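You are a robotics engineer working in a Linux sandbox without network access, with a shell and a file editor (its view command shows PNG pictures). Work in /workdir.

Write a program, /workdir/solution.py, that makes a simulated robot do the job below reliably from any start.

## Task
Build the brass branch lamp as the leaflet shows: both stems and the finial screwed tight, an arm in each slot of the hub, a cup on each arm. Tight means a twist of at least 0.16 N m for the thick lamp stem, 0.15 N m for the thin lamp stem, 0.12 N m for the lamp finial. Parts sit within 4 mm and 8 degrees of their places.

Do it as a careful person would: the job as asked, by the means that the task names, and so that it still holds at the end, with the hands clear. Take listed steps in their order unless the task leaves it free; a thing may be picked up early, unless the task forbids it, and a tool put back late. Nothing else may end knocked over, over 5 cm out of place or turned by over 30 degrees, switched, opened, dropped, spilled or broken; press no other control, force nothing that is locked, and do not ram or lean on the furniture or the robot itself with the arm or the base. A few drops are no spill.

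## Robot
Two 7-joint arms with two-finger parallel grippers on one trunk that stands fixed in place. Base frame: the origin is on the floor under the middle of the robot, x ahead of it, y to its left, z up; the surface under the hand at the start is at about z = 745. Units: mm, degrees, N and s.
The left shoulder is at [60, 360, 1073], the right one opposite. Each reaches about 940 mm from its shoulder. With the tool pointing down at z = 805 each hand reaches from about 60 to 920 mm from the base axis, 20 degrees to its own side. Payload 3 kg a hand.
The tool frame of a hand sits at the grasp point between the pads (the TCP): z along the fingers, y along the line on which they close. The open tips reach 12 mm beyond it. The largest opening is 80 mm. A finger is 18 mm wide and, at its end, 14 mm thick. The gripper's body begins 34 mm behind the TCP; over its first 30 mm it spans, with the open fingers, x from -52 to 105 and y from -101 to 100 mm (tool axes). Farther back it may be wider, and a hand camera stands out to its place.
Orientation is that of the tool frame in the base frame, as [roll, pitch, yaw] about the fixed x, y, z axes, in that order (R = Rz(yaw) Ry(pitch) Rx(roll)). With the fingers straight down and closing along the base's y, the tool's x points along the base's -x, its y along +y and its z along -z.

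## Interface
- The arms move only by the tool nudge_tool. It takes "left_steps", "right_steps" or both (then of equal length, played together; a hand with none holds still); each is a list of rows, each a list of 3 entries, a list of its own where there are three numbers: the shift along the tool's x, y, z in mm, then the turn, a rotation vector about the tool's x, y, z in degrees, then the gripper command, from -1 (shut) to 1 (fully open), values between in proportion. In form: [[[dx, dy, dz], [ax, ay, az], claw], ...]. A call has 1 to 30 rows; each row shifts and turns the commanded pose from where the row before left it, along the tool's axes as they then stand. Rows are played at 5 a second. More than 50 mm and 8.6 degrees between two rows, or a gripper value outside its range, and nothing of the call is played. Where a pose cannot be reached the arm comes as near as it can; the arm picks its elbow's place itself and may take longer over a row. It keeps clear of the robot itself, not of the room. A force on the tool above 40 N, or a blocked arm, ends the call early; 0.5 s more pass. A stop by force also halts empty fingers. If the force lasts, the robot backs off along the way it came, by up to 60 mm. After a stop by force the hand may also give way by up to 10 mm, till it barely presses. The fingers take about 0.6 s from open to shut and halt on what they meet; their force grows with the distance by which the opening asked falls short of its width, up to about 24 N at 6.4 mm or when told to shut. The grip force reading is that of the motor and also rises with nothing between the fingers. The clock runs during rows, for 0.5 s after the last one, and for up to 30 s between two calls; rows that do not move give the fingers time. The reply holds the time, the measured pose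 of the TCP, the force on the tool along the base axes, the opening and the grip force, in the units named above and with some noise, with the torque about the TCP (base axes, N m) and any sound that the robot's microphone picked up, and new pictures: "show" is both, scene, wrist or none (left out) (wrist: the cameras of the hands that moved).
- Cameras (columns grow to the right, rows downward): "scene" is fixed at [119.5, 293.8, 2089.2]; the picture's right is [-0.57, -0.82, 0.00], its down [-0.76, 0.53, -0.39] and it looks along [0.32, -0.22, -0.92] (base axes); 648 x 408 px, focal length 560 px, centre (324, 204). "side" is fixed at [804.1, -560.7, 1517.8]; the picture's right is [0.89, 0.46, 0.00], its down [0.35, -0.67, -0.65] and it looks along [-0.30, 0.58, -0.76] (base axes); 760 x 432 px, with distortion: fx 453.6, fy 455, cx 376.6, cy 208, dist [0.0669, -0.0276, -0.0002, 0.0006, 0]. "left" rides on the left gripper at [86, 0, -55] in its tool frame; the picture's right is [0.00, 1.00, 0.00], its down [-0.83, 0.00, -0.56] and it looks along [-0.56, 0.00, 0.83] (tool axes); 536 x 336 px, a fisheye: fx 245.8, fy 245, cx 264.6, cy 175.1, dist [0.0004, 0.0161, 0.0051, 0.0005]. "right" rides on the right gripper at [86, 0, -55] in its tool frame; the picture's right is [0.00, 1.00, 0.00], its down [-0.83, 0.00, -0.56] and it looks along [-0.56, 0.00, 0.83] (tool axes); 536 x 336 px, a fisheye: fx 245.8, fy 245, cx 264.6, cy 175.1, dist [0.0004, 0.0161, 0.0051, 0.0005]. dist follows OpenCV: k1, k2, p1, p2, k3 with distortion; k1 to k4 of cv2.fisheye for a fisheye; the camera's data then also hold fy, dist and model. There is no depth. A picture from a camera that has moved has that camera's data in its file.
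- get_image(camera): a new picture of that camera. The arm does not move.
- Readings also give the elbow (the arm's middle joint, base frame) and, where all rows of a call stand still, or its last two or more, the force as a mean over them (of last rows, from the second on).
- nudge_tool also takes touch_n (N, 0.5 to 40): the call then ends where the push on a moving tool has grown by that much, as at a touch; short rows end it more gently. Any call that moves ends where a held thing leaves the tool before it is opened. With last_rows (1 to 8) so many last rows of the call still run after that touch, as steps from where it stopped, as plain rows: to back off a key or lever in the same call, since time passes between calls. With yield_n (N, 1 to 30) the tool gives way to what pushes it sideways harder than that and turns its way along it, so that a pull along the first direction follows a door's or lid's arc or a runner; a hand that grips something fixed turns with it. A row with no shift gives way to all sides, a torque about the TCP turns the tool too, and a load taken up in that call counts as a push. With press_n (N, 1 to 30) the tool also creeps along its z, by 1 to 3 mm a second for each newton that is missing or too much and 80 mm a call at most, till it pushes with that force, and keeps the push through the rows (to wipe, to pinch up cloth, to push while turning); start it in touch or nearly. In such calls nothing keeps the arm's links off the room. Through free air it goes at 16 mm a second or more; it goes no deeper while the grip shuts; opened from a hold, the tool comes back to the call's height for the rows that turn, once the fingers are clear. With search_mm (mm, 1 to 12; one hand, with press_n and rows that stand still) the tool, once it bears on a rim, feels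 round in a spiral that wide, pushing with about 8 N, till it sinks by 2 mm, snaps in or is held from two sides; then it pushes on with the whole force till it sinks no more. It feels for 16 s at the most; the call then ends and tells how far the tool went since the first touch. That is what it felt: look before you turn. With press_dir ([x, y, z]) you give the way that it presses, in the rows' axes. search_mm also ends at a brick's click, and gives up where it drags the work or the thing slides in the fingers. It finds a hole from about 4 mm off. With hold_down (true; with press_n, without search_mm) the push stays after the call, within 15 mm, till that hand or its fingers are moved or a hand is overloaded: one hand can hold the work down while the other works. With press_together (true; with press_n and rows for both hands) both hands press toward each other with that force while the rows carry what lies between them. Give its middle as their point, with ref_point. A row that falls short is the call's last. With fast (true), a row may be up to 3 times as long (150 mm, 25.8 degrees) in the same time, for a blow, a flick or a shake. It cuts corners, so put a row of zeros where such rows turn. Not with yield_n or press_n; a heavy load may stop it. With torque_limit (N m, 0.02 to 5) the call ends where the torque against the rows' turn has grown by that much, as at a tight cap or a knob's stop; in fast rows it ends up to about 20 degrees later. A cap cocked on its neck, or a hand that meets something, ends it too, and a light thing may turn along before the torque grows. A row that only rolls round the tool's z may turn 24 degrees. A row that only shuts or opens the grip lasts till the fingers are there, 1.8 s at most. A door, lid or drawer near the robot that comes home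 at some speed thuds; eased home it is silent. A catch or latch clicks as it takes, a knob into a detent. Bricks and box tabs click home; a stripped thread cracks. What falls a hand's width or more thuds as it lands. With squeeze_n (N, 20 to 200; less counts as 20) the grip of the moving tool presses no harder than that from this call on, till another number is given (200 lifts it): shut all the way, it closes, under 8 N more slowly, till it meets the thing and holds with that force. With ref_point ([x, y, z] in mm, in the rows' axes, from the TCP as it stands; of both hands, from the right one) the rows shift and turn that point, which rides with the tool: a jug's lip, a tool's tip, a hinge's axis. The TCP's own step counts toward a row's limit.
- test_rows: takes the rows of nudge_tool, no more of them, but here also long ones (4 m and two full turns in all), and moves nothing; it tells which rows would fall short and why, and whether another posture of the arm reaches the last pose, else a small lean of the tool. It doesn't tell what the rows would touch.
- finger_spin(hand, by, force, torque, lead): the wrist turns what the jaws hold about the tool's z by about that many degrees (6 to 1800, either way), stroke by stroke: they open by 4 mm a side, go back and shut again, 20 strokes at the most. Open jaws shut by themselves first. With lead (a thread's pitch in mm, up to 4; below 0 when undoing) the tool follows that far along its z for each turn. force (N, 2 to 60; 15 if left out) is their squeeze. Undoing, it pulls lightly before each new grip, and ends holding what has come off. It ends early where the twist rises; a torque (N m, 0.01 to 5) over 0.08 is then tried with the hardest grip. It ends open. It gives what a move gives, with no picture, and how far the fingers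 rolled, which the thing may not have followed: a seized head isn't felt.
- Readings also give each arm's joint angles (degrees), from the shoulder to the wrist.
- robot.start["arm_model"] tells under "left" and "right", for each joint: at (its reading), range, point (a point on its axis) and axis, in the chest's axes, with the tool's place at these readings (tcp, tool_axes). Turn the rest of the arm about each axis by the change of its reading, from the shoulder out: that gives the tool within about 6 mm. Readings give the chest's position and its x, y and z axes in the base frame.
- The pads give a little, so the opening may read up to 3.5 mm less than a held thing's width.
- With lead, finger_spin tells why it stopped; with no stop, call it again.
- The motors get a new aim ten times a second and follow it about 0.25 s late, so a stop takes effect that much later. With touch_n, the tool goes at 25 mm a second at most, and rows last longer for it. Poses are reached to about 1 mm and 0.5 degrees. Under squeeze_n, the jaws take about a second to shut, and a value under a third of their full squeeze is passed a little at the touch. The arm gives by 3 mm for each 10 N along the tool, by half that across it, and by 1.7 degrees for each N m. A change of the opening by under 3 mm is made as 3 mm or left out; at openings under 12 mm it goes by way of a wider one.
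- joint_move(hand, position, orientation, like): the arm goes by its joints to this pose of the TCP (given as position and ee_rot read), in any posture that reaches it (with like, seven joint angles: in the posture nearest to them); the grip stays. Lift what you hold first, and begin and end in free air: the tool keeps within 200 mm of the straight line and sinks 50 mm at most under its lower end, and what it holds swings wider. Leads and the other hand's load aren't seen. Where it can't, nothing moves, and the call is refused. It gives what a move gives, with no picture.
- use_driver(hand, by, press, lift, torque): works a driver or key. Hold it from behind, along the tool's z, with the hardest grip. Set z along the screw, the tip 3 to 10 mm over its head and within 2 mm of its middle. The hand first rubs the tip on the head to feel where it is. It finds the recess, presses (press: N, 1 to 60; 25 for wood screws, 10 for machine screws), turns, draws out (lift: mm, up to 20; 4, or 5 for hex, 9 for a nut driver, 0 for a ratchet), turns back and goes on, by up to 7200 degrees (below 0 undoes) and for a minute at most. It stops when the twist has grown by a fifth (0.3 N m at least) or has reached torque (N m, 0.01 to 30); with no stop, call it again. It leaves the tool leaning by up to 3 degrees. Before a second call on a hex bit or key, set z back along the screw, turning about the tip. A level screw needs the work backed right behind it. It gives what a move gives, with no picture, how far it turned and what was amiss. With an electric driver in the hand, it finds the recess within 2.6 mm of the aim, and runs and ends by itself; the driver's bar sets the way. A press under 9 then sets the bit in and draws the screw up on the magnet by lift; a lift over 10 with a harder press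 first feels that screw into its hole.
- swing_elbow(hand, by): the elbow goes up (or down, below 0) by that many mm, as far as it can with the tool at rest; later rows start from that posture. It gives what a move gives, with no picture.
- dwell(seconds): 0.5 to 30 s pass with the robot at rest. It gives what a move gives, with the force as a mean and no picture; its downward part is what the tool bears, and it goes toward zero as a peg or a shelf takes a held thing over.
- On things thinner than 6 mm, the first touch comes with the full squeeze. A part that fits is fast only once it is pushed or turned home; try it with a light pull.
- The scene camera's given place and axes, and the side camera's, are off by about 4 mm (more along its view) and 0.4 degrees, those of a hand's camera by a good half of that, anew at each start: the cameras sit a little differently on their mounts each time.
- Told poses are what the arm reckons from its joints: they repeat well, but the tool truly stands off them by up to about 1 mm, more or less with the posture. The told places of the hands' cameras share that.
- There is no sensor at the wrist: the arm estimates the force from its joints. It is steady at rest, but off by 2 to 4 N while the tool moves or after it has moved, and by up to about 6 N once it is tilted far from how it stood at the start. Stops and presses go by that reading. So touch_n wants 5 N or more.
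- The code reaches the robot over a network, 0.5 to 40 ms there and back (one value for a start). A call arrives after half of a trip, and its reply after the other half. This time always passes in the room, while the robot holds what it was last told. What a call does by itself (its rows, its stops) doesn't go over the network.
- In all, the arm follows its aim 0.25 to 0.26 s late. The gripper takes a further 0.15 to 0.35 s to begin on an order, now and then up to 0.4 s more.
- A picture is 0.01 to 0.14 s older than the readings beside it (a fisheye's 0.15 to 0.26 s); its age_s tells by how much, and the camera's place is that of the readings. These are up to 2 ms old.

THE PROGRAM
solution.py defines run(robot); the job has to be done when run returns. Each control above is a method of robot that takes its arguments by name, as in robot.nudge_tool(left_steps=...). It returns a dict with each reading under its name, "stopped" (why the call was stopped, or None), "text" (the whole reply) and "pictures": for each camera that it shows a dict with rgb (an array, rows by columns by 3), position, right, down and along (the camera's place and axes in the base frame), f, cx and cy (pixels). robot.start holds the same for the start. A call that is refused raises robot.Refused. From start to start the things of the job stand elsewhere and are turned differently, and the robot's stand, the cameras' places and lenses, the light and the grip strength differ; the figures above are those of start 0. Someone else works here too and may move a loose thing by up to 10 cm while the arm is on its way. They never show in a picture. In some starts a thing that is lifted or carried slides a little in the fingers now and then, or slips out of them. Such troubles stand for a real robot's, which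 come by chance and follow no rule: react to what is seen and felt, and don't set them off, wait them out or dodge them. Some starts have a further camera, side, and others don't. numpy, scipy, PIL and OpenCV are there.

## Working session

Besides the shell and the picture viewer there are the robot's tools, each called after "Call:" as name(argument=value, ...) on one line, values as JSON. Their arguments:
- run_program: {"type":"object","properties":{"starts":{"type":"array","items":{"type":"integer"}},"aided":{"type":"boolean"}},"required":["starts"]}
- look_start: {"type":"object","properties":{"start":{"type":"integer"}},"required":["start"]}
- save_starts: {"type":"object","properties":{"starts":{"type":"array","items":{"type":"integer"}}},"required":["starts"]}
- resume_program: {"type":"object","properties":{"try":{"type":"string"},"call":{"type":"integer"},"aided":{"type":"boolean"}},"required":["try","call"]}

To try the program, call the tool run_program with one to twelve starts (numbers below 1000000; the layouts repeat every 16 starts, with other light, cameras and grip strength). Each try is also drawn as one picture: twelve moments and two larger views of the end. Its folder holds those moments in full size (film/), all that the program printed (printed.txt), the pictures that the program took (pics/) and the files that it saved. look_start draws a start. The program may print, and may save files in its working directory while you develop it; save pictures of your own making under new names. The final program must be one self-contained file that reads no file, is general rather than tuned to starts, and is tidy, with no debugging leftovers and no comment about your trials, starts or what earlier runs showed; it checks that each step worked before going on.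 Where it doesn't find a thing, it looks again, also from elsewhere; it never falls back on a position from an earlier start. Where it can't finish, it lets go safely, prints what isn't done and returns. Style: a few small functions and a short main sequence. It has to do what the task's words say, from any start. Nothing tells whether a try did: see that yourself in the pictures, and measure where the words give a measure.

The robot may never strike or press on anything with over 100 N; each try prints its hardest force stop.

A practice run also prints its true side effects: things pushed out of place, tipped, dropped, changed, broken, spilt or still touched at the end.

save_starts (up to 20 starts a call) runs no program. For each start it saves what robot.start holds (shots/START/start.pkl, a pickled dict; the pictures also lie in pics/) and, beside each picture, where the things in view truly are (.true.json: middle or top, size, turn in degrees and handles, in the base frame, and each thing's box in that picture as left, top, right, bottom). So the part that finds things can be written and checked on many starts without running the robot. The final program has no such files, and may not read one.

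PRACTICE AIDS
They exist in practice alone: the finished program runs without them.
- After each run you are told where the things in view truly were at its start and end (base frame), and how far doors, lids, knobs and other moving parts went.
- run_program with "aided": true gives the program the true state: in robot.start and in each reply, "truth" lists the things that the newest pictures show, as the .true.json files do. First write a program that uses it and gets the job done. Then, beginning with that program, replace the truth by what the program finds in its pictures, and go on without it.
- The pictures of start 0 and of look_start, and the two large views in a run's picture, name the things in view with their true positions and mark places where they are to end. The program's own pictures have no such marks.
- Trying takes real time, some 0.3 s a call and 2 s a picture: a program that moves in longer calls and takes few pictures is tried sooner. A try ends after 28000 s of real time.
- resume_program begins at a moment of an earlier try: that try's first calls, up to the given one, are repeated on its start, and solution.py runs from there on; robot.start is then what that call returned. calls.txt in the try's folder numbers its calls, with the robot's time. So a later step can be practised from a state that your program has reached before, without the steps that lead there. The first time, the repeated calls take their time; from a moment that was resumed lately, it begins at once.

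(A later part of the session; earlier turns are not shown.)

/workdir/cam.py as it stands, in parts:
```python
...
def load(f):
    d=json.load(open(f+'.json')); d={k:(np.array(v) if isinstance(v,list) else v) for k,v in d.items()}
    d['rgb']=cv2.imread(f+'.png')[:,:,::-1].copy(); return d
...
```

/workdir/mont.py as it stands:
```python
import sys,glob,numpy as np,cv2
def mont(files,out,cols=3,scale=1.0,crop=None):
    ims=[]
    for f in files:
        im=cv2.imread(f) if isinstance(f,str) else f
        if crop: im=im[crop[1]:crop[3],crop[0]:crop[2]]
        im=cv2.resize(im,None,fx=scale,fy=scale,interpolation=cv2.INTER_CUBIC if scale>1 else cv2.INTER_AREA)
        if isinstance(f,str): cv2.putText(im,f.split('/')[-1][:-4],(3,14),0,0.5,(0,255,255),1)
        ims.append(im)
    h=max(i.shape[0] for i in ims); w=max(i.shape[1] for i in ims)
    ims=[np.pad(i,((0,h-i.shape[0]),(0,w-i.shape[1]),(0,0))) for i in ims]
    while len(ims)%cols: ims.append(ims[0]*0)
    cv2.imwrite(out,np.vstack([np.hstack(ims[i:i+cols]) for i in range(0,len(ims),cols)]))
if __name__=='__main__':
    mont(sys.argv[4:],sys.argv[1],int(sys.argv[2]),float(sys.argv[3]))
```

View /workdir/v/a.png

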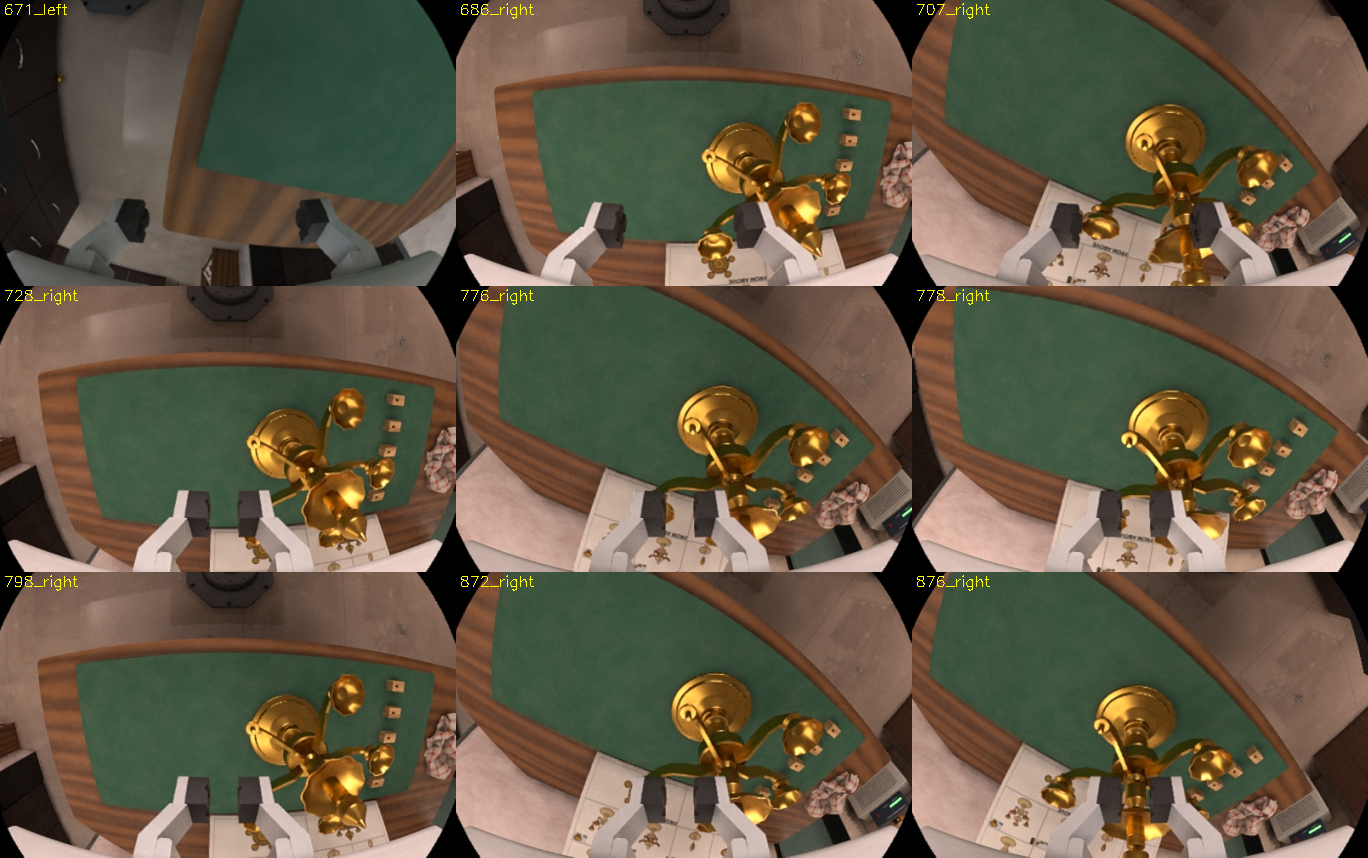

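```bash
cd /workdir; cat > tl.py <<'EOF'
"""python3 tl.py RUN from to : tool poses of the pictures"""
import json,glob,sys,numpy as np
np.set_printoptions(precision=2,suppress=True)
M=np.eye(4); M[:3,:3]=np.transpose([[0, 1, 0], [-0.829, 0, -0.559], [-0.559, 0, 0.829]]); M[:3,3]=[86,0,-55]
for f in sorted(glob.glob('runs/%s/pics/*.json'%sys.argv[1]),key=lambda f:int(f.split('/')[-1].split('_')[0])):
    n=int(f.split('/')[-1].split('_')[0])
    if int(sys.argv[2])<=n<=int(sys.argv[3]) and n:
        j=json.load(open(f)); C=np.eye(4); C[:3,:3]=np.transpose([j['right'],j['down'],j['along']]); C[:3,3]=j['position']
        T=C@np.linalg.inv(M); print(f.split('/')[-1][:5],*T[:3,3].round().astype(int),'t%.0f'%np.degrees(np.arccos(-T[2,2])),end='; ')
EOF
python3 tl.py 037_start113 480 672
```

```text
484_l 594 -126 1101 t90; 485_r 524 -207 1061 t100; 490_r 530 -93 1061 t102; 491_l 593 -52 1135 t25; 497_r 558 -145 1048 t102; 498_l 570 -65 1082 t25; 502_l 548 38 937 t25; 505_r 666 -70 949 t51; 507_r 666 -70 949 t51; 510_r 666 -70 949 t51; 515_l 580 93 876 t21; 516_r 666 -70 949 t51; 521_l 536 -44 839 tnan; 527_l 536 -42 814 tnan; 530_l 577 163 969 tnan; 532_r 596 21 923 t22; 534_r 596 20 923 t22; 535_l 638 169 921 t5; 536_r 596 20 923 t22; 537_l 638 169 921 t5; 540_r 596 20 923 t22; 541_l 637 168 912 t1; 544_l 637 168 906 t1; 545_r 596 20 923 t22; 550_l 515 -134 839 tnan; 555_l 517 -133 815 tnan; 563_l 594 188 1021 t19; 566_l 715 189 928 t2; 568_l 715 390 928 t1; 570_l 625 388 905 t19; 574_r 593 -29 1019 t19; 577_r 716 -30 926 t1; 579_r 716 -228 926 t2; 581_r 625 -228 905 t19; 584_l 612 137 976 t14; 587_r 611 21 975 t14; 591_l 528 -271 839 tnan; 596_l 528 -271 814 tnan; 599_l 704 170 969 tnan; 601_r 651 -18 949 t36; 603_r 651 -18 949 t36; 604_l 729 115 921 t2; 605_r 651 -18 949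 t36; 606_l 729 115 921 t2; 609_r 651 -18 949 t36; 610_l 728 115 910 t6; 613_l 728 115 905 t6; 614_r 651 -18 949 t36; 618_r 743 -271 838 tnan; 624_r 742 -269 814 tnan; 626_r 546 41 969 tnan; 629_l 637 237 969 t51; 631_l 637 237 969 t51; 632_r 559 101 931 t1; 635_l 637 237 969 t51; 636_r 559 100 920 t1; 639_l 637 237 969 t51; 640_r 559 100 914 t1; 645_r 619 -284 839 tnan; 650_r 619 -286 813 tnan; 652_r 691 -48 969 tnan; 654_l 663 165 976 t51; 656_l 663 165 976 t51; 657_r 705 12 922 t1; 660_l 663 165 976 t51; 661_r 705 12 912 t2; 664_l 663 165 976 t51; 665_r 706 12 906 t3; 671_l 525 -279 846 tnan; /workdir/tl.py:9: RuntimeWarning: invalid value encountered in arccos
  T=C@np.linalg.inv(M); print(f.split('/')[-1][:5],*T[:3,3].round().astype(int),'t%.0f'%np.degrees(np.arccos(-T[2,2])),end='; ')
```

```bash
cd /workdir; P=runs/037_start113/pics; awk '$1>505 && $1<560' runs/037_start113/calls.txt | sed 's/ s nudge_tool/n/; s/ s joint_move/J/; s/ s get_image/P/' | tr '\n' ' '; python3 mont.py v/a.png 3 0.85 $P/555_left.png $P/574_right.png $P/581_right.png $P/591_left.png $P/596_left.png $P/618_right.png $P/624_right.png $P/645_right.png $P/650_right.png; P=runs/037_start109/pics;  python3 mont.py v/b.png 3 0.85 $P/037_right.png $P/043_right.png $P/063_right.png; python3 tl.py 037_start109 35 60 2>/dev/null
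```

```text
506 1169.6P 507 1171.2n 508 1173.5n 509 1175.2n 510 1176.3n 511 1176.7P 512 1178.8J 513 1179.4J 514 1180.4n 515 1181.5n 516 1182.4n 517 1183.5J 518 1186.1J 519 1186.5P 520 1188.7J 521 1189.5J 522 1189.9P 523 1191.5J 524 1191.9P 525 1194.0J 526 1194.3P 527 1196.6J 528 1199.5J 529 1199.9P 530 1201.3J 531 1202.2J 532 1202.5P 533 1204.9J 534 1205.2P 535 1206.5J 536 1206.9P 537 1211.0J 538 1213.0J 539 1213.4P 540 1215.4J 541 1218.1J 542 1218.4P 543 1222.0J 544 1224.2J 545 1226.1J 546 1226.5P 547 1227.9n 548 1230.3n 549 1232.0n 550 1233.1n 551 1233.4P 552 1236.7J 553 1238.7J 554 1239.0P 555 1243.7J 556 1244.0P 557 1246.1n 558 1246.5P 559 1247.1P 037_r 492 -6 830 tnan; 043_r 492 -6 804 tnan; 052_l 575 238 905 t19; 054_l 666 238 927 t1; 057_l 665 439 927 t2; 059_l 575 438 905 t19; 
```

View /workdir/v/a.png

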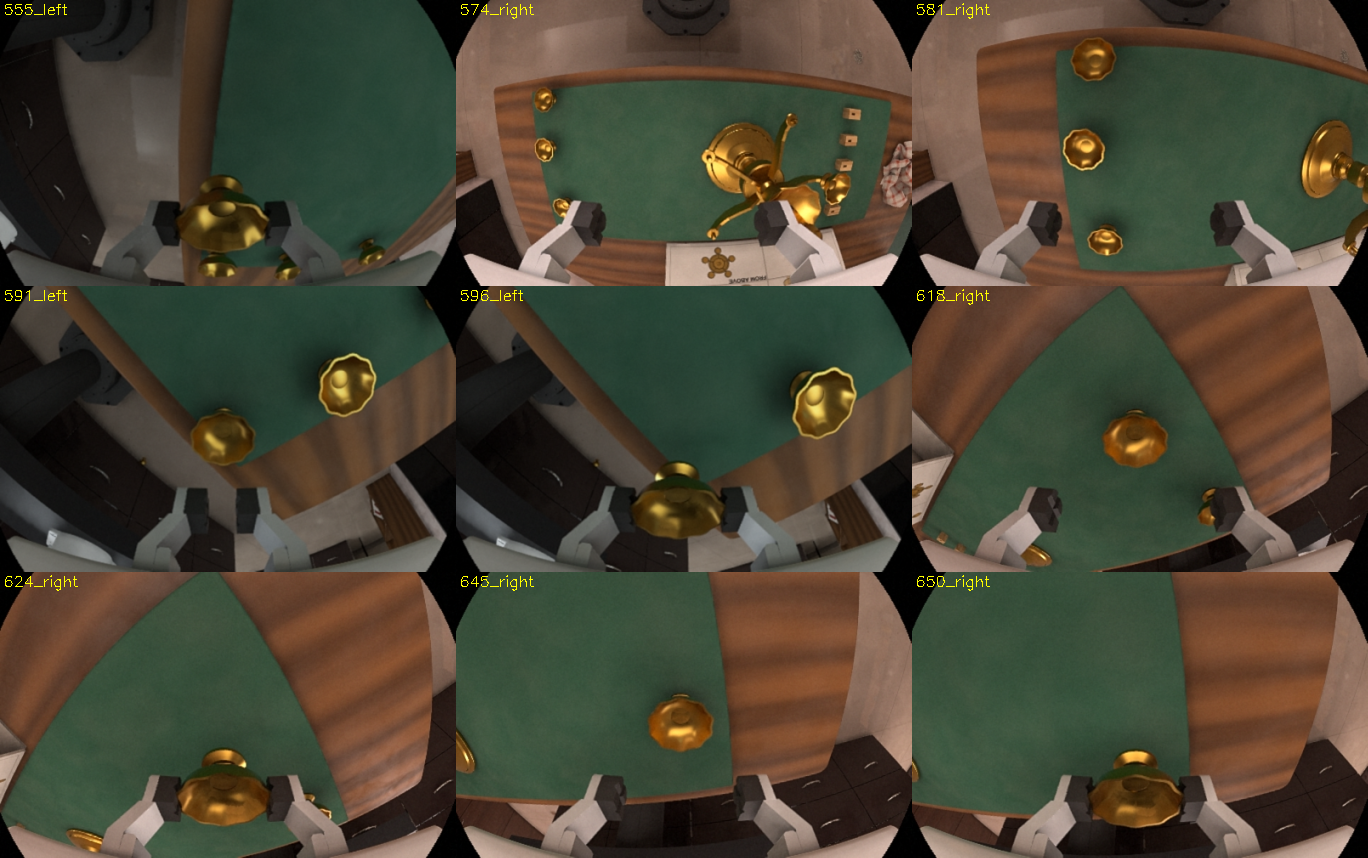

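View /workdir/v/b.png

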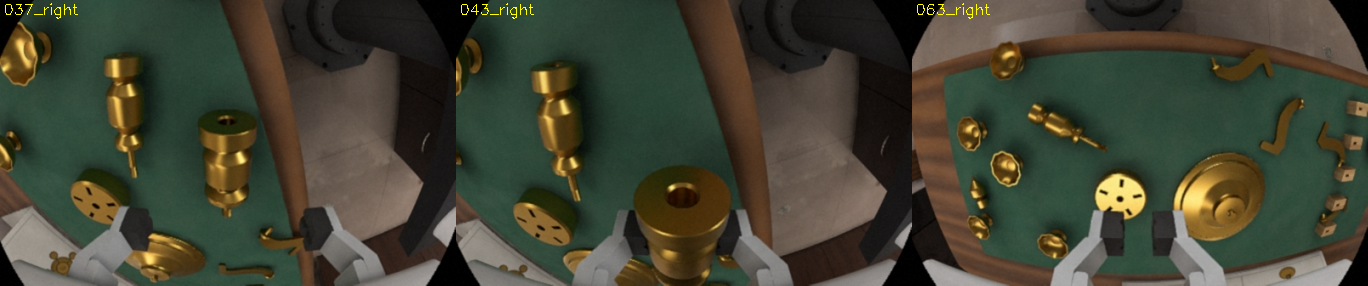

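```bash
cd /workdir; ls; wc -l src/*.py; cat src/a_geom.py src/f_body.py
```

```text
alldiag.sh
allmock.sh
armstat.py
build.py
cam.py
dev.py
dev_hand.py
devlog.py
diag.py
ed.py
exp.py
fl.sh
fn.sh
fuzz.py
fz.sh
holdstat.py
lg.sh
lint.py
log.txt
mem.py
mkresume.py
mock.py
model11.py
mont.py
old
pics
runs
shots
solution.py
src
start0
t1.py
t10.py
t11.py
t12.py
t13.py
t14.py
t15.py
t16.py
t17.py
t18.py
t2.py
t3.py
t4.py
t5.py
t6.py
t7.py
t8.py
t9.py
tl.py
tr.py
v
x_few.py
x_first.py
x_jm.py
x_resume.py
x_seq.py
x_survey.py
x_wrap.py
   87 src/a_geom.py
  131 src/b_shapes.py
  157 src/c_vision.py
  150 src/d_search.py
   69 src/e_kin.py
   54 src/f_body.py
  137 src/g_hand.py
  198 src/h_bench.py
  140 src/i_plan.py
  194 src/j_carry.py
  259 src/k_fit.py
  174 src/l_main.py
 1750 total
"""Builds the brass branch lamp in the leaflet's order.

Poses are 4 x 4 matrices in the base frame; lengths are in mm and angles in degrees.
"""
import time
import warnings
from collections import namedtuple
from contextlib import suppress
from copy import copy
from functools import cache
from itertools import product

import cv2
import numpy as np
from scipy.sparse.csgraph import dijkstra
from scipy.spatial import ConvexHull, cKDTree
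from scipy.spatial.distance import cdist
from scipy.spatial.transform import Rotation

X, Y, Z = np.eye(3)
TABLE, BOARD = 745, 753   # heights of the table and of the green board on it


class Trouble(Exception):
    """A step has not worked."""


# ---------------------------------------------------------------- poses

def pose(rotation=np.eye(3), position=(0, 0, 0)):
    rotation, position = np.asarray(rotation, float), np.asarray(position, float)
    out = np.zeros(np.broadcast_shapes(rotation.shape[:-2], position.shape[:-1]) + (4, 4))
    out[..., :3, :3], out[..., :3, 3], out[..., 3, 3] = rotation, position, 1
    return out


def shift(x=0, y=0, z=0):
    return pose(position=np.stack(np.broadcast_arrays(x, y, z), -1))


def turn(axis, angle=1):
    vector = np.multiply.outer(angle, axis)
    matrices = Rotation.from_rotvec(vector.reshape(-1, 3), degrees=True).as_matrix()
    return pose(matrices.reshape(vector.shape + (3,)))


def inverse(frame):
    return np.linalg.inv(frame)


def apply(frame, points):
    """One point, or rows of points, carried by a pose or by each of many poses."""
    moved = np.asarray(points) @ np.swapaxes(frame[..., :3, :3], -1, -2)
    return moved + (frame[..., :3, 3] if np.ndim(points) == 1 else frame[..., None, :3, 3])


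def rotation_vector(frame):
    return Rotation.from_matrix(frame[..., :3, :3]).as_rotvec(degrees=True)


def norm(vectors):
    return np.linalg.norm(vectors, axis=-1)


def gap(a, b):
    """The distance and the angle between two poses."""
    return norm(a[..., :3, 3] - b[..., :3, 3]), norm(rotation_vector(inverse(a) @ b))


def between(a, b, share):
    """The poses at these shares of the straight way from a to b."""
    path = a @ turn(rotation_vector(inverse(a) @ b), share)
    path[..., :3, 3] += np.multiply.outer(share, (b - a)[:3, 3])
    return path


def line(a, b, step=25):
    """Poses from a, left out, straight to b."""
    count = int(np.ceil(max(*np.divide(gap(a, b), (step, 8)), 1)))
    return between(a, b, np.arange(1, count + 1) / count)


def yaws(step):
    return turn(Z, np.arange(0, 360, step))


DOWN = turn(Y, 180)


# ---------------------------------------------------------------- the room that a hand takes

BODY = np.array([[(-30, 30), (-102, 102), (-150, -34)],     # palm
                 [(-52, 0), (-18, 18), (-85, -45)],         # plug
                 [(65, 105), (-22, 22), (-78, -34)],        # camera
                 [(0, 85), (-12, 12), (-105, -60)],         # its bracket
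                 [(-45, 45), (-45, 45), (-262, -90)]])      # wrist
FINGER = np.array([[(-9, 9), (0, 16), (-7, 12)], [(-10, 10), (6, 23), (-16, -7)], [(-10, 10), (6, 27), (-34, -16)]])
BODY_SKIN, FINGER_SKIN = skin([box(*b) for b in BODY], 13), skin([box(*b) for b in FINGER], 3.5)
BODY_CORNERS, FINGER_CORNERS = (np.vstack([box(*b) for b in boxes]) for boxes in (BODY, FINGER))
PLAY = 7   # how far each finger opens beyond what it is to take


def as_balls(points, radius=0):
    return np.concatenate([points, np.full(points.shape[:-1] + (1,), radius)], -1)


def finger_points(width, points=FINGER_SKIN):
    one = points + width / 2 * Y
    return np.vstack([one, one * [1, -1, 1]])


def hand_boxes(width):
    """The boxes that hide things from a camera, a little larger than the hand."""
    one = FINGER + width / 2 * Y[:, None]
    return np.sort(np.vstack([BODY, one, one * [[1], [-1], [1]]])) + (-1.5, 1.5)


def hand_balls(tool, *widths):
    """Balls that cover a hand with its fingers at these openings."""
    fingers = np.vstack([finger_points(width) for width in widths])
    return np.vstack([as_balls(apply(tool, BODY_SKIN)), as_balls(apply(tool, fingers))])


def hand_room(tools, widths, balls, play=PLAY):
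    """How near a hand at each of these poses comes to the balls, with its fingers shut to a width or opened."""
    local = inverse(tools)[:, :3].astype(np.float32) @ np.c_[balls[:, :3], np.ones(len(balls))].T.astype(np.float32)
    x, y, z = local[:, 0], np.abs(local[:, 1]), local[:, 2]
    beside = y - np.float32(np.reshape(widths, (-1, 1)) / 2)
    beside -= np.clip(beside - 10, 0, play)
    room = np.full(x.shape, 99 + balls[:, 3], np.float32)
    for boxes, offsets in ((BODY, (x, y, z)), (FINGER, (x, beside, z))):
        for limits in boxes.tolist():
            outside = [np.maximum(low - along, along - high) for along, (low, high) in zip(offsets, limits)]
            np.minimum(room, np.maximum(np.maximum(*outside[:2]), outside[2]), out=room)
    return (room - np.float32(balls[:, 3])).min(1, initial=99)


def ball_room(rows, balls):
    """How near each row of balls comes to the other balls."""
    gaps = (cdist(rows.reshape(-1, 4)[:, :3], balls[:, :3]) - balls[:, 3]).min(1, initial=999)
    return (gaps.reshape(rows.shape[:2]) - rows[..., 3]).min(1)
```

```bash
cd /workdir; cat src/e_kin.py src/g_hand.py
```

```text
# ---------------------------------------------------------------- arms

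class Chain:
    """The kinematics of one arm."""

    def __init__(self, start, name):
        model = start["arm_model"][name]
        chest = pose(np.transpose(start["chest axes"]), start["chest position"])
        axes = np.array(model["axis"]) @ chest[:3, :3].T
        self.axes = axes / norm(axes)[:, None]
        self.points = apply(chest, model["point"])
        self.cross = np.cross(np.eye(3), self.axes[:, None])
        self.at = np.array(model["at"])
        self.tool = chest @ pose(Rotation.from_matrix(np.transpose(model["tool_axes"])).as_matrix(), model["tcp"])
        self.spin = np.sign(self.axes[6] @ self.tool[:3, 2])   # the last joint's way for a clockwise roll
        self.low, self.high = np.transpose(model["range"]) + [[6], [-6]]
        self.low[[3, 5]] = 36, 4   # short of a stretched elbow and a straight wrist

    def forward(self, joints):
        """The tool's poses, and the points and axes of the joints, for rows of joint angles."""
        angle = np.radians(joints - self.at)[..., None, None]
        turns = np.eye(3) + np.sin(angle) * self.cross + (1 - np.cos(angle)) * (self.cross @ self.cross)
        moves = pose(turns, self.points - (turns @ self.points[..., None])[..., 0])
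        for i in range(1, 7):
            moves[:, i] = moves[:, i - 1] @ moves[:, i]
        points = apply(moves, self.points[:, None])[:, :, 0]
        return moves[:, 6] @ self.tool, points, (moves[..., :3, :3] @ self.axes[..., None])[..., 0]

    def solve(self, goals, seeds, rounds=8):
        """Joint angles near the seeds for the tool's poses, and how awkward they are: endlessly if out of reach."""
        joints, free = np.array(np.broadcast_to(seeds, (len(goals), 7)), float), [0, 1, 3, 4, 5]
        for _ in range(rounds):
            tool, points, axes = self.forward(joints)
            error = np.hstack([(goals - tool)[:, :3, 3] / 300, (goals - tool)[:, :3, 2]])
            slope = np.dstack([np.cross(axes, tool[:, None, :3, 3] - points) / 300, np.cross(axes, tool[:, None, :3, 2])])
            slope = slope[:, free]
            step = np.linalg.solve(slope @ np.swapaxes(slope, 1, 2) + 2e-3 * np.eye(5), slope @ error[..., None])[..., 0]
            step = np.degrees(step) / np.maximum(1, np.abs(step).max(1, keepdims=True) / 0.7)
            joints[:, free] = np.clip(joints[:, free] + step, self.low[free], self.high[free])
        roll, middle = inverse(tool) @ goals, (self.low[6] + self.high[6]) / 2
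        joints[:, 6] += self.spin * np.degrees(np.arctan2(roll[:, 1, 0], roll[:, 0, 0]))
        joints[:, 6] = middle + (joints[:, 6] - middle + 180) % 360 - 180
        spare = np.minimum(joints - self.low, self.high - joints)
        awkward = (np.clip(2 - spare / 12, 0, None) ** 2).sum(1) + np.abs(joints[:, 2]) / 60
        return joints, np.where((norm(error) < 0.004) & (spare[:, 6] > 0), awkward, np.inf)

    def reach(self, goals):
        """Like solve, with the elbow upright or, where that is awkward, swung to either side."""
        joints, awkward = self.solve(goals, [0, 20, 0, 110, 0, 60, 0], 11)
        for swing in (-30, 30):
            bad = np.flatnonzero(awkward > 0.6)
            other, cost = self.solve(goals[bad], [-swing / 2, 20, swing, 110, 0, 60, 0], 11)
            better = cost < awkward[bad]
            joints[bad[better]], awkward[bad[better]] = other[better], cost[better]
        return joints, awkward

    def links(self, joints):
        """For each row of joint angles, the balls that cover the arm down to its wrist."""
        tool, points, axes = self.forward(joints)
        shoulder, elbow, wrist = points[:, 0], points[:, 3], points[:, 5]
        balls = [(shoulder + share * (points[:, 2] - shoulder), 80) for share in (0.3, 0.55, 0.8)]
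        balls += [(elbow + side * axes[:, 3], 72) for side in (-50, 50)]
        backward, rightward = (axes[:, i] * np.sign(self.axes[i] @ way) for i, way in ((4, -X), (5, -Y)))
        balls += [(wrist + back * backward + side * rightward, 64)   # the forearm bends to the right of the wrist
                  for back, side in ((340, 0), (280, 0), (220, 0), (170, 40), (115, 62), (60, 75), (0, 80), (0, 40), (0, -10))]
        balls += [(apply(tool, -back * Z), 60) for back in (250, 195)]
        return np.stack([as_balls(*ball) for ball in balls], 1)


# ---------------------------------------------------------------- parts and hands

class Part:
    """A part, at an offset from what carries it: another part, a hand or nothing."""

    def __init__(self, shape, offset, carrier=None):
        self.shape, self.offset, self.carrier = shape, offset, carrier

    @property
    def pose(self):
        return self.carrier.pose @ self.offset if self.carrier else self.offset

    def put(self, place, carrier=None):
        self.offset, self.carrier = inverse(carrier.pose) @ place if carrier else place, carrier

    @property
    def cloud(self):
        return apply(self.pose, self.shape.cloud)


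class Hand:
    """One arm with its gripper and its camera."""

    def __init__(self, robot, name):
        self.robot, self.name, self.chain = robot, name, Chain(robot.start, name)
        self.camera_error, self.opening = np.eye(4), 80
        self.part = self.hold = None   # what it holds, and by which of that shape's grasps
        self.read(robot.start)
        self.aim = self.pose

    def read(self, reply):
        position, angles, self.joints, self.width, self.force = (
            np.array(reply[f"{self.name}_{key}"]) for key in ("position", "ee_rot", "joint angles", "grip_width", "force"))
        self.torque = np.array(reply[f"{self.name}_wrist_torque"])  #DEV
        self.pose = pose(Rotation.from_euler("xyz", angles, degrees=True).as_matrix(), position)
        log_reply(self, reply)   #DEV
        return reply

    def play(self, path=(), still=0, **options):
        """Leads the tool through poses; tells whether nothing stopped it."""
        poses = np.array([self.aim, *path])
        steps = [*(inverse(poses[:-1]) @ poses[1:]), *[np.eye(4)] * still]
        rows = [[step[:3, 3].round(4).tolist(), rotation_vector(step).round(4).tolist(), float(self.opening / 40 - 1)]
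                for step in steps]
        for first in range(0, len(rows), 30):
            reply = self.robot.nudge_tool(**{self.name + "_steps": rows[first:first + 30]}, show="none", **options)
            if self.read(reply)["stopped"]:
                break
        free = not reply["stopped"] and gap(self.pose, poses[-1])[0] < 8
        self.aim = poses[-1] if free else self.pose
        return free

    def go(self, goal, step=25, **options):
        return self.play(line(self.aim, goal, step), **options)

    def mishap(self):
        """The trouble behind a move that was cut short."""
        lost = self.part and self.empty
        return Trouble(f"the {self.part.shape.name} has slipped out" if lost else f"the {self.name} arm was stopped on its way")

    def move(self, goal, step=25):
        if not self.go(goal, step):
            raise self.mishap()

    def feel(self, goal, step=5, force=6):
        """Goes straight to a pose till something is in the way; returns how far short of it the tool stays."""
        for _ in range(5):
            before = gap(self.pose, goal)[0]
            if self.go(goal, step, touch_n=force) or not 2.5 < gap(self.pose, goal)[0] < before - 1.5:
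                break
        return gap(self.pose, goal)[0]

    def swing(self, goal, joints):
        """Goes to a pose by the joints; where the tool lies flat the arm's own planner is not trusted with the way."""
        angles = np.linspace(self.joints, joints, 2 + int(np.abs(joints - self.joints).sum() / 8))
        tools = np.array([*self.chain.forward(angles[:-1])[0], goal])
        last = np.flatnonzero(tools[:, 2, 2] < -0.6).max(initial=0)
        done = last if last and self.jump(tools[last], angles[last]) else 0
        if done < len(tools) - 1:
            self.play(tools[done + 1:], fast=True)
            if gap(self.pose, goal)[0] < 8 and np.abs(joints - self.joints).max() > 12:
                self.jump(goal, joints)
        if gap(self.pose, goal)[0] > 8:
            raise self.mishap()

    def jump(self, goal, joints):
        """One move by the joints; tells whether the robot took it on."""
        angles = Rotation.from_matrix(goal[:3, :3]).as_euler("xyz", degrees=True)
        try:
            reply = self.read(self.robot.joint_move(hand=self.name, position=goal[:3, 3].tolist(),
                                                    orientation=angles.tolist(), like=joints.tolist()))
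        except self.robot.Refused:
            log("REFUSED", joints)  #DEV
            return False
        if np.abs(joints - self.joints).max() > 8: log("POSTURE", joints)  #DEV
        self.aim = self.pose
        if reply["stopped"]:
            raise self.mishap()
        return True

    def grip(self, opening):
        self.opening = min(opening, 80)
        if not self.play(still=1):
            self.play(still=1)

    def look(self):
        time.sleep(0.3)   # a picture is that old
        picture = self.robot.get_image(camera=self.name)["pictures"][self.name]
        log_picture(self, picture)   #DEV
        return View(picture, self, [(hand.pose, hand_boxes(hand.width)) for hand in (self, self.other)])

    @property
    def empty(self):
        return not self.part or self.width < 0.4 * self.part.shape.widths[self.hold]

    @property
    def grasp(self):
        """The tool's pose on the part that it holds."""
        return inverse(self.part.offset)

    def balls(self, joints=None):
        """The whole arm as an obstacle: as it stands, or at these joint angles."""
        tool = self.pose if joints is None else self.chain.forward(joints[None])[0][0]
        links = self.chain.links((self.joints if joints is None else joints)[None])[0]
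        pillar = as_balls(self.chain.points[0] - np.outer((0, 90, 180, 270), Z), 105)
        return np.vstack([hand_balls(tool, self.width)[::3], links[:-2], pillar])

    @property
    def parked(self):
        """Its joint angles when it is out of the way."""
        return np.array([-8, -20, 0, 140, 0, 60, np.clip(self.joints[6], -185, 95)])

    def effort(self, joints):
        """The cost of going to each row of joint angles, and of getting away again."""
        return np.abs(joints - self.joints).max(1) / 100 + norm((joints - self.parked)[:, :6]) / 60
```

```bash
cd /workdir; cat src/h_bench.py src/i_plan.py
```

```text
# ---------------------------------------------------------------- the bench

BACK = shift(z=np.array([0, -25, -60]))   # the way of the tool out of a grasp
BLOCKS = as_balls(np.vstack(apply(RACK, skin([box((-11, 11), (-16, 16), (0, 20))], 4))))
LEAFLET = as_balls(np.array([(170 + 0.736 * z, y, z - 8) for z in range(0, 270, 11) for y in range(-330, 331, 20)]))


def design():
    """The places of all parts in the finished lamp, each on its carrier, in the leaflet's order."""
    column = [Part(FOOT, np.eye(4))]
    for shape in COLUMN:
        column.append(Part(shape, shift(z=shape.seat), column[-1]))
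    arms = [Part(ARM, slot, column[2]) for slot in IN_SLOTS]
    return column + arms + [Part(CUP, PIN @ shift(z=CUP.seat), arm) for arm in arms]


class Bench:
    """What the robot knows: where the board is, which parts lie loose and which make up the lamp so far."""

    def __init__(self, robot):
        self.hands = left, right = Hand(robot, "left"), Hand(robot, "right")
        left.other, right.other = right, left
        self.board = find_board([View(robot.start["pictures"][hand.name], hand) for hand in self.hands])
        self.loose, self.lamp, self.places = [], [], design()
        self.missed = []   # the tool's poses at picks that failed

    def vacant(self):
        return [place for place in self.places if place not in self.lamp]

    def missing(self, shape):
        return KIT[shape] - sum(part.shape is shape for part in self.parts())

    def parts(self):
        return self.loose + self.lamp + [hand.part for hand in self.hands if hand.part]

    def obstacles(self, without=None):
        fixed = np.vstack([BLOCKS, LEAFLET]) + [*self.board, BOARD, 0]
        return np.vstack([fixed] + [as_balls(part.cloud) for part in self.parts() if part is not without])

    def height(self, points):
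        """How high the lowest of each row of points is above the board or the table."""
        on_board = (np.abs(points[..., :2] - self.board) < (163, 403)).all(-1)
        return (points[..., 2] - np.where(on_board, BOARD, TABLE)).min(-1)

    def tip_height(self, tools, widths):
        """The height of the fingers, shut to these widths or opened."""
        return self.height(np.hstack([apply(tools @ shift(y=side * (widths / 2 + play)), FINGER_CORNERS * [1, side, 1])
                                      for side in (-1, 1) for play in (0, PLAY)]))

    def room(self, hand, tools, joints, widths, balls, play=PLAY, load=np.zeros((0, 3))):
        """How near a hand, its arm and its load come to the balls or to the board, at each pose."""
        if not len(tools):
            return np.zeros(0)
        near = (np.abs(balls[:, :3] - tools[:, :3, 3].mean(0)) < np.ptp(tools[:, :3, 3], axis=0) + 270).all(1)
        sparse = (balls[:, 3] > 0) | (np.arange(len(balls)) % 5 == 0)
        arm = np.hstack([hand.chain.links(joints), as_balls(apply(tools, load), 2)])
        return np.min([hand_room(tools, widths, balls[near], play), ball_room(arm, balls[sparse]),
                       self.height(apply(tools, BODY_CORNERS)), self.height(arm[..., :3] - arm[..., 3:] * Z)], 0)

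    def rate(self, hand, ways, widths, without=None, other=None):
        """The cost of each way, a row of the tool's poses, and the joint angles at its poses.

        The other arm counts as parked unless its balls are given.
        """
        balls = np.vstack([self.obstacles(without), hand.other.balls(hand.other.parked) if other is None else other])
        angles, awkward = hand.chain.reach(ways[:, 0])
        joints, room, widths = [], np.full(len(ways), 99.0), np.broadcast_to(widths, len(ways))
        for tools in np.swapaxes(ways, 0, 1):
            joints.append(hand.chain.solve(tools, angles, 5))
            awkward = np.where(np.abs(joints[-1][0] - angles).max(1) < 45, np.maximum(awkward, joints[-1][1]), np.inf)
            angles, live = joints[-1][0], np.isfinite(awkward) & (room > 1)
            room[live] = np.minimum(room[live], self.room(hand, tools[live], angles[live], widths[live], balls))
        return awkward + np.where(room > 1, 10 / np.maximum(room, 1), np.inf), np.stack([q for q, _ in joints], 1)


# ---------------------------------------------------------------- getting about

def cheapest_route(stations, risk):
    """The stations between the first and the second on the cheapest route, or None; risks are weighed only when needed."""
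    costs, weighed = 30 + (np.abs(stations[:, None] - stations) * [2, 2, 1, 2, 1, 1, 1]).max(2), set()
    while len(weighed) < 700:
        totals, onward = dijkstra(costs.T, indices=1, return_predecessors=True)
        if np.isinf(totals[0]):
            break
        route = [0]
        while route[-1] != 1:
            route.append(onward[route[-1]])
        legs = set(zip(route, route[1:])) - weighed
        if not legs:
            log("  travel vias", len(route) - 2, "of", len(stations), "checked", len(weighed), "cost %.0f" % totals[0])  #DEV
            return stations[route[1:-1]]
        for leg in legs:
            costs[leg] += risk(*stations[list(leg)])
        weighed |= legs


def stations_near(hand, place, seed):
    """Joint angles, near the seed, for poses of the tool that lie a little way off this one."""
    steps = box((-70, 0), (0, 130 * np.sign(hand.chain.points[0, 1])), (0, 50, 110, 190))[1:]
    angles, awkward = hand.chain.solve(np.array([*shift(*steps.T) @ place, place @ BACK[2]]), seed)
    return angles[np.isfinite(awkward) & (np.abs(angles - seed).max(1) < 80)]


def travel(bench, hand, goal, joints):
    """Takes a hand through free air to a pose, by the quickest route that keeps clear of everything."""
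    balls = np.vstack([bench.obstacles(hand.part)[::3], hand.other.balls()])
    load = apply(hand.part.offset, hand.part.shape.cloud[::8]) if hand.part else np.zeros((0, 3))

    def room(angles):
        tools = hand.chain.forward(angles)[0]
        tips = bench.tip_height(tools, np.full(len(tools), hand.width))
        return np.minimum(bench.room(hand, tools, angles, hand.width, balls, 0, load), tips), tools[:, :3, 3]

    def risk(first, last):
        rooms, spots = room(np.linspace(first, last, 4 + int(np.abs(first - last).max() / 5)))
        lack = (np.minimum(22, (end_rooms + 0.3 * cdist(spots, places)).min(1)) - 4 - rooms).max()
        bulge = norm(spots - np.linspace(spots[0], spots[-1], len(spots))).max()
        sag = min(spots[0, 2], spots[-1, 2]) - spots[:, 2].min()
        return np.inf if lack > 9 or bulge > 150 or sag > 35 else 40 * max(lack, 0)

    ends = np.array([hand.joints, joints])
    end_rooms, places = room(ends)
    vias = np.vstack([stations_near(hand, hand.pose, hand.joints), stations_near(hand, goal, joints),
                      ends.mean(0), (*hand.parked[:6], ends[:, 6].mean())])
    for count in (0, 100, 250):   # where the plain stations are not enough, others are scattered between the ends
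        blends = np.random.default_rng(count).dirichlet([0.4, 0.4, 0.2], (count, 7)) @ np.vstack([ends, hand.parked])
        strays = np.random.default_rng(count).normal(np.diagonal(blends, 0, 1, 2), (12, 12, 0, 12, 12, 12, 12))
        stations = np.vstack([vias, np.clip(strays, hand.chain.low, hand.chain.high)])
        rooms, spots = room(stations)
        inside = (np.abs(spots - (560, 0, 1030)) < (260, 560, 230)).all(1)
        route = cheapest_route(np.vstack([ends, stations[(rooms > 15) & inside]]), risk)
        if route is not None:
            for via in route:
                hand.swing(hand.chain.forward(via[None])[0][0], via)
            return hand.swing(goal, joints)
    raise Trouble(f"the {hand.name} hand finds no clear route")


def park(bench, hand):
    if np.abs(hand.joints - hand.parked).max() > 12:
        travel(bench, hand, hand.chain.forward(hand.parked[None])[0][0], hand.parked)


def sights(target, headings, slopes, distances, glances=(0,)):
    """The tool's poses in which its camera sees a target, along a heading and down a slope, so far off its own axis."""
    heading, slope, distance, glance = np.transpose(list(product(headings, slopes, distances, glances)))
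    eyes = shift(*target) @ turn(Z, heading) @ turn(Y, 90 + slope) @ shift(z=-distance)
    return eyes @ turn(Z, 90) @ turn(X, glance) @ inverse(MOUNT)


def peek(bench, hand, tools, costs, other=None):
    """Takes a picture from the best of these poses; returns a list that is empty if there is room at none."""
    rating, joints = bench.rate(hand, tools[:, None], hand.width, hand.part, other)
    best = np.argmin(rating + costs + hand.effort(joints[:, 0]) / 2)
    if np.isinf(rating[best]):
        return []
    log("  peek", hand.name, "rating %.1f cost %.1f" % (rating[best], costs[best]), "eye", (tools[best] @ MOUNT)[:3, 3], "tilt %.0f" % np.degrees(np.arccos(-tools[best, 2, 2])))  #DEV
    if other is None:
        park(bench, hand.other)
    travel(bench, hand, tools[best], joints[best, 0])
    return [hand.look()]


def peek_from(bench, hand, eye, heading, slope):
    """Takes a picture from a point, or from farther back if there is no room."""
    distances = np.arange(0, 200, 30)
    return peek(bench, hand, sights(eye, [heading], [slope], distances), distances / 60)


# ---------------------------------------------------------------- looking round

def survey(bench, aside=0):
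    """Looks over the whole board and finds the loose parts; the first time it also calibrates the cameras."""
    views, turned = [], []
    for hand, side in zip(bench.hands, (1, -1)):
        for x, y, slope in ((-110, 110, 75), (-40, 110, 58), (-40, 310, 58), (-110, 310, 75)):
            views += peek_from(bench, hand, (*bench.board + (x, side * y + aside), 985), 0, slope)
        for heading in (90, -90) * (not bench.lamp):
            turned += peek_from(bench, hand, (*bench.board + (-60, 250 * side + 20 - 86 * np.sign(heading)), 945), heading, 56)
    if not bench.lamp:
        calibrate(views + turned, landmarks(Brass(views, bench.board)))
        log("calibration", [(hand.camera_error[:3, 3], rotation_vector(hand.camera_error)) for hand in bench.hands])  #DEV
        bench.board = find_board(views)
    brass = Brass(views, bench.board)
    for place in search(brass, views, FOOT, 1, [BOARD]):
        if not bench.lamp and norm(place[:2, 3] - FOOT_SPOT - bench.board) < 8:
            bench.board = place[:2, 3] - FOOT_SPOT
        bench.lamp = bench.lamp or bench.places[:1]
        bench.lamp[0].put(shift(*place[:2, 3], BOARD))
    bench.loose = []
    for shape in list(KIT)[1:]:
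        usual = ([BOARD, BOARD - 4, BOARD + 20], shift(*bench.board, BOARD) @ IN_RACK) if shape is ARM else ([BOARD],)
        for options in (usual, ([TABLE],)):
            if bench.missing(shape):
                bench.loose += [Part(shape, place) for place in search(brass, views, shape, bench.missing(shape), *options)]
    log_bench(bench)  #DEV


# ---------------------------------------------------------------- choosing grasps

HANDOVER, RELAY = 8, 12   # the costs of passing a part to the other hand, and of doing so by way of the board
HOVER = 5                 # how far above its carrier a part is aimed


def seating_ways(bench, hand, shape, goal, grasps, widths):
    """For each grasp the least cost of seating the part with it, the part's pose then, the tool's way and the joint angles on it.

    The way leads from beside the goal to above it, down and back out.
    """
    goals = goal @ shape.turns
    tools = goals @ grasps[:, None]
    over = shift(z=shape.entry + HOVER) @ tools
    ways = np.stack([np.stack([over @ shift(0, side, -45), over, tools, tools @ BACK[2]], 2) for side in (-60, 60)], 2)
    ways = ways.reshape(-1, 4, 4, 4)
    cost, joints = bench.rate(hand, ways, np.repeat(widths, 2 * len(goals)), hand.part)
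    cost += (shape is not ARM) * (np.abs(ways[:, 1, 0, 1]) + hand.effort(joints[:, 0]) / 9)   # fingers left and right, in sight
    crossing = (bench.lamp[0].pose - goal)[1, 3] * np.sign(hand.chain.points[0, 1])
    cost += np.clip(crossing - 12, 0, 45)   # an arm that reaches past the lamp leaves the other no room to watch
    best = cost.reshape(len(grasps), -1).argmin(1)
    rows = best + 2 * len(goals) * np.arange(len(grasps))
    return cost[rows], goals[best // 2], ways[rows], joints[rows]


def meeting_places(bench, shape):
    """The poses of a part in which the hands may pass it, over the board: upright, or on its side if it may lie upside down."""
    spots = np.array([(bench.board[0] - 110, y, z) for y in (-190, -70, 70, 190) for z in (900, 990, 1080)])
    tilts = turn(X, np.array([0, 90, -90] if shape in (HUB, DISH, CUP) else [0]))
    return (pose(position=spots)[:, None, None] @ tilts[:, None] @ yaws(30)).reshape(-1, 4, 4)


def crowding(shape, grasp, width, margin=2):
    """While one hand has this grasp, the cost of each turn of each grasp for the other hand."""
    balls = np.vstack([hand_balls(grasp, width, width + 2 * PLAY), hand_balls(grasp @ BACK[1], width + 2 * PLAY)[::3]])
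    balls = balls[norm(balls[:, :3]) < 190]
    tools, widths = (shape.turns[:, None] @ shape.grasps).reshape(-1, 4, 4), np.tile(shape.widths, len(shape.turns))
    room = hand_room(tools, widths, balls)
    free = room > margin
    room[free] = np.minimum(room[free], hand_room(tools[free] @ BACK[1], widths[free], balls))
    return np.where(room > margin, 15 / np.maximum(room, 2), np.inf).reshape(len(shape.turns), -1)


@cache
def passes(bench, shape):
    """For each giving hand, the cost of a handover from each grasp to each grasp."""
    tools = meeting_places(bench, shape)[:, None, None] @ shape.turns[:, None] @ shape.grasps
    awkward = {hand: hand.chain.reach(tools.reshape(-1, 4, 4))[1].reshape(tools.shape[:3]) for hand in bench.hands}
    tight = np.array([crowding(shape, *grasp) for grasp in zip(shape.grasps, shape.widths)])
    return {hand: HANDOVER + (awkward[hand][:, 0, :, None, None] + awkward[hand.other][:, None] + tight).min((0, 2))
            for hand in bench.hands}


def relay_cost(shape, direct):
    """For each grasp, the cost of setting the part down and picking it up anew: small if it then stands upright."""
    return RELAY + min(cost.min() for cost in direct.values()) + np.where(shape.seating & (shape is not ARM), 0, 35)


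def prospects(bench, shape, goal):
    """For each hand and grasp, the cost of seating the part at once, and the least cost by any means."""
    direct = {hand: np.full(len(shape.grasps), np.inf) for hand in bench.hands}
    for hand, cost in direct.items():
        cost[shape.seating] = seating_ways(bench, hand, shape, goal, shape.grasps[shape.seating], shape.widths[shape.seating])[0]
    relayed = relay_cost(shape, direct)
    least = first = {hand: np.minimum(direct[hand], relayed) for hand in direct}
    for _ in range(3):
        least = {hand: np.minimum(first[hand], (passes(bench, shape)[hand] + least[hand.other]).min(1)) for hand in direct}
    return direct, least


PLAIN = shift(y=np.array([0, -4, 4]))   # small changes to a grasp, and larger ones for a part that is hemmed in
STRAINED = turn(Y, np.array([0, -20, 20, -38, 38]))[:, None] @ turn(box((0, -11, 11), [0], (0, -14, 14)))
LIFT = shift(z=35)


def approaches(bench, part, changes):
    """The tool's poses on a loose part, levelled, changed and raised to clear the board, with their costs, grasps and turns."""
    shape, changes = part.shape, changes.reshape(-1, 4, 4)
    options = np.array(list(product(range(len(shape.turns)), range(len(shape.grasps)), (0, 1, 2), range(len(changes)))))
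    ideal = part.pose @ shape.turns[options[:, 0]] @ shape.grasps[options[:, 1]]
    levelling = np.degrees(np.arctan2(ideal[:, 2, 1], -ideal[:, 2, 2])) * options[:, 2] / 2
    tools = ideal @ turn(X, levelling) @ changes[options[:, 3]]
    distinct = (np.abs(levelling) > 2) | (options[:, 2] == 0)
    keep = (np.maximum(ideal, tools)[:, 2, 2] < -0.4) & (np.abs(levelling) < 25) & distinct
    (turns, holds, _, change), ideal, tools, levelling = options[keep].T, ideal[keep], tools[keep], levelling[keep]
    widths, (aside, strain) = shape.widths[holds], gap(changes[change], np.eye(4))
    sunk = np.maximum(0.5 - bench.tip_height(tools, widths), 0)
    tools = shift(z=sunk) @ tools
    loss = np.max([apply((tools - ideal) @ shift(y=side * widths / 2), 12 * Z)[:, 2] for side in (-1, 1)], 0)
    cost = (loss / 4) ** 2 + np.abs(levelling) / 30 + 3 * (1 + tools[:, 2, 2]) + aside / 2 + strain / 8
    keep = (loss < 7.5) & (widths + 2 * aside < 75)
    return tools[keep], cost[keep], holds[keep], turns[keep]


Pick = namedtuple("Pick", "cost hand part tool hold turn joints")


def picks_of(bench, hands, part, changes, least, earlier):
    """The ways to pick up a part, given the later costs of each grasp; those near an earlier choice are cheaper."""
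    tools, cost, holds, turns = approaches(bench, part, changes)
    if earlier:
        cost += gap(tools, earlier.tool)[1] / 15 + gap(tools, earlier.tool)[0] / 10
    misses = sum((gap(tools, tool)[0] < 12) & (np.abs(tools[:, :3, 1] @ tool[:3, 1]) > 0.95) for tool in bench.missed)
    cost += np.where(misses < 2, 30 * misses, np.inf)
    cost += min(norm((part.pose - bench.lamp[0].pose)[:2, 3]), 200) / 15   # parts near the lamp go before it spreads
    ways = np.stack([tools, LIFT @ tools, tools @ BACK[1], tools @ BACK[2]], 1)
    for hand in hands:
        rating, joints = bench.rate(hand, ways, part.shape.widths[holds], part)
        rating += cost + (least[hand][holds] if least else 0)
        for i in np.flatnonzero(np.isfinite(rating)):
            yield Pick(rating[i], hand, part, tools[i], holds[i], part.shape.turns[turns[i]], joints[i, -1])


def best_pick(bench, hands, parts, changes, least=None, earlier=None):
    """The cheapest way to pick up one of the parts, or None."""
    picks = [pick for part in parts for pick in picks_of(bench, hands, part, changes, least, earlier)]
    log("  strained", len(picks)) if changes is STRAINED else None  #DEV
    return min(picks, key=lambda pick: pick.cost, default=None)


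def in_the_way(bench, parts, changes, least):
    """The loose parts that hinder what would otherwise be the best pick of one of these."""
    cleared = copy(bench)
    cleared.loose = []
    choice = best_pick(cleared, bench.hands, parts, changes, least)
    return [other for other in bench.loose if choice and other is not choice.part
            and hand_room(choice.tool @ BACK, choice.part.shape.widths[choice.hold], as_balls(other.cloud)).min() < 3]


def next_pick(bench, shape, least):
    """The best pick of a part of this shape or, if all are hemmed in, of a part that is in the way."""
    parts = [part for part in bench.loose if part.shape is shape]
    for changes in (PLAIN, STRAINED):
        choice = (best_pick(bench, bench.hands, parts, changes, least)
                  or best_pick(bench, bench.hands, in_the_way(bench, parts, changes, least), changes))
        if choice:
            return choice
    raise Trouble(f"no {shape.name} can be taken")
```

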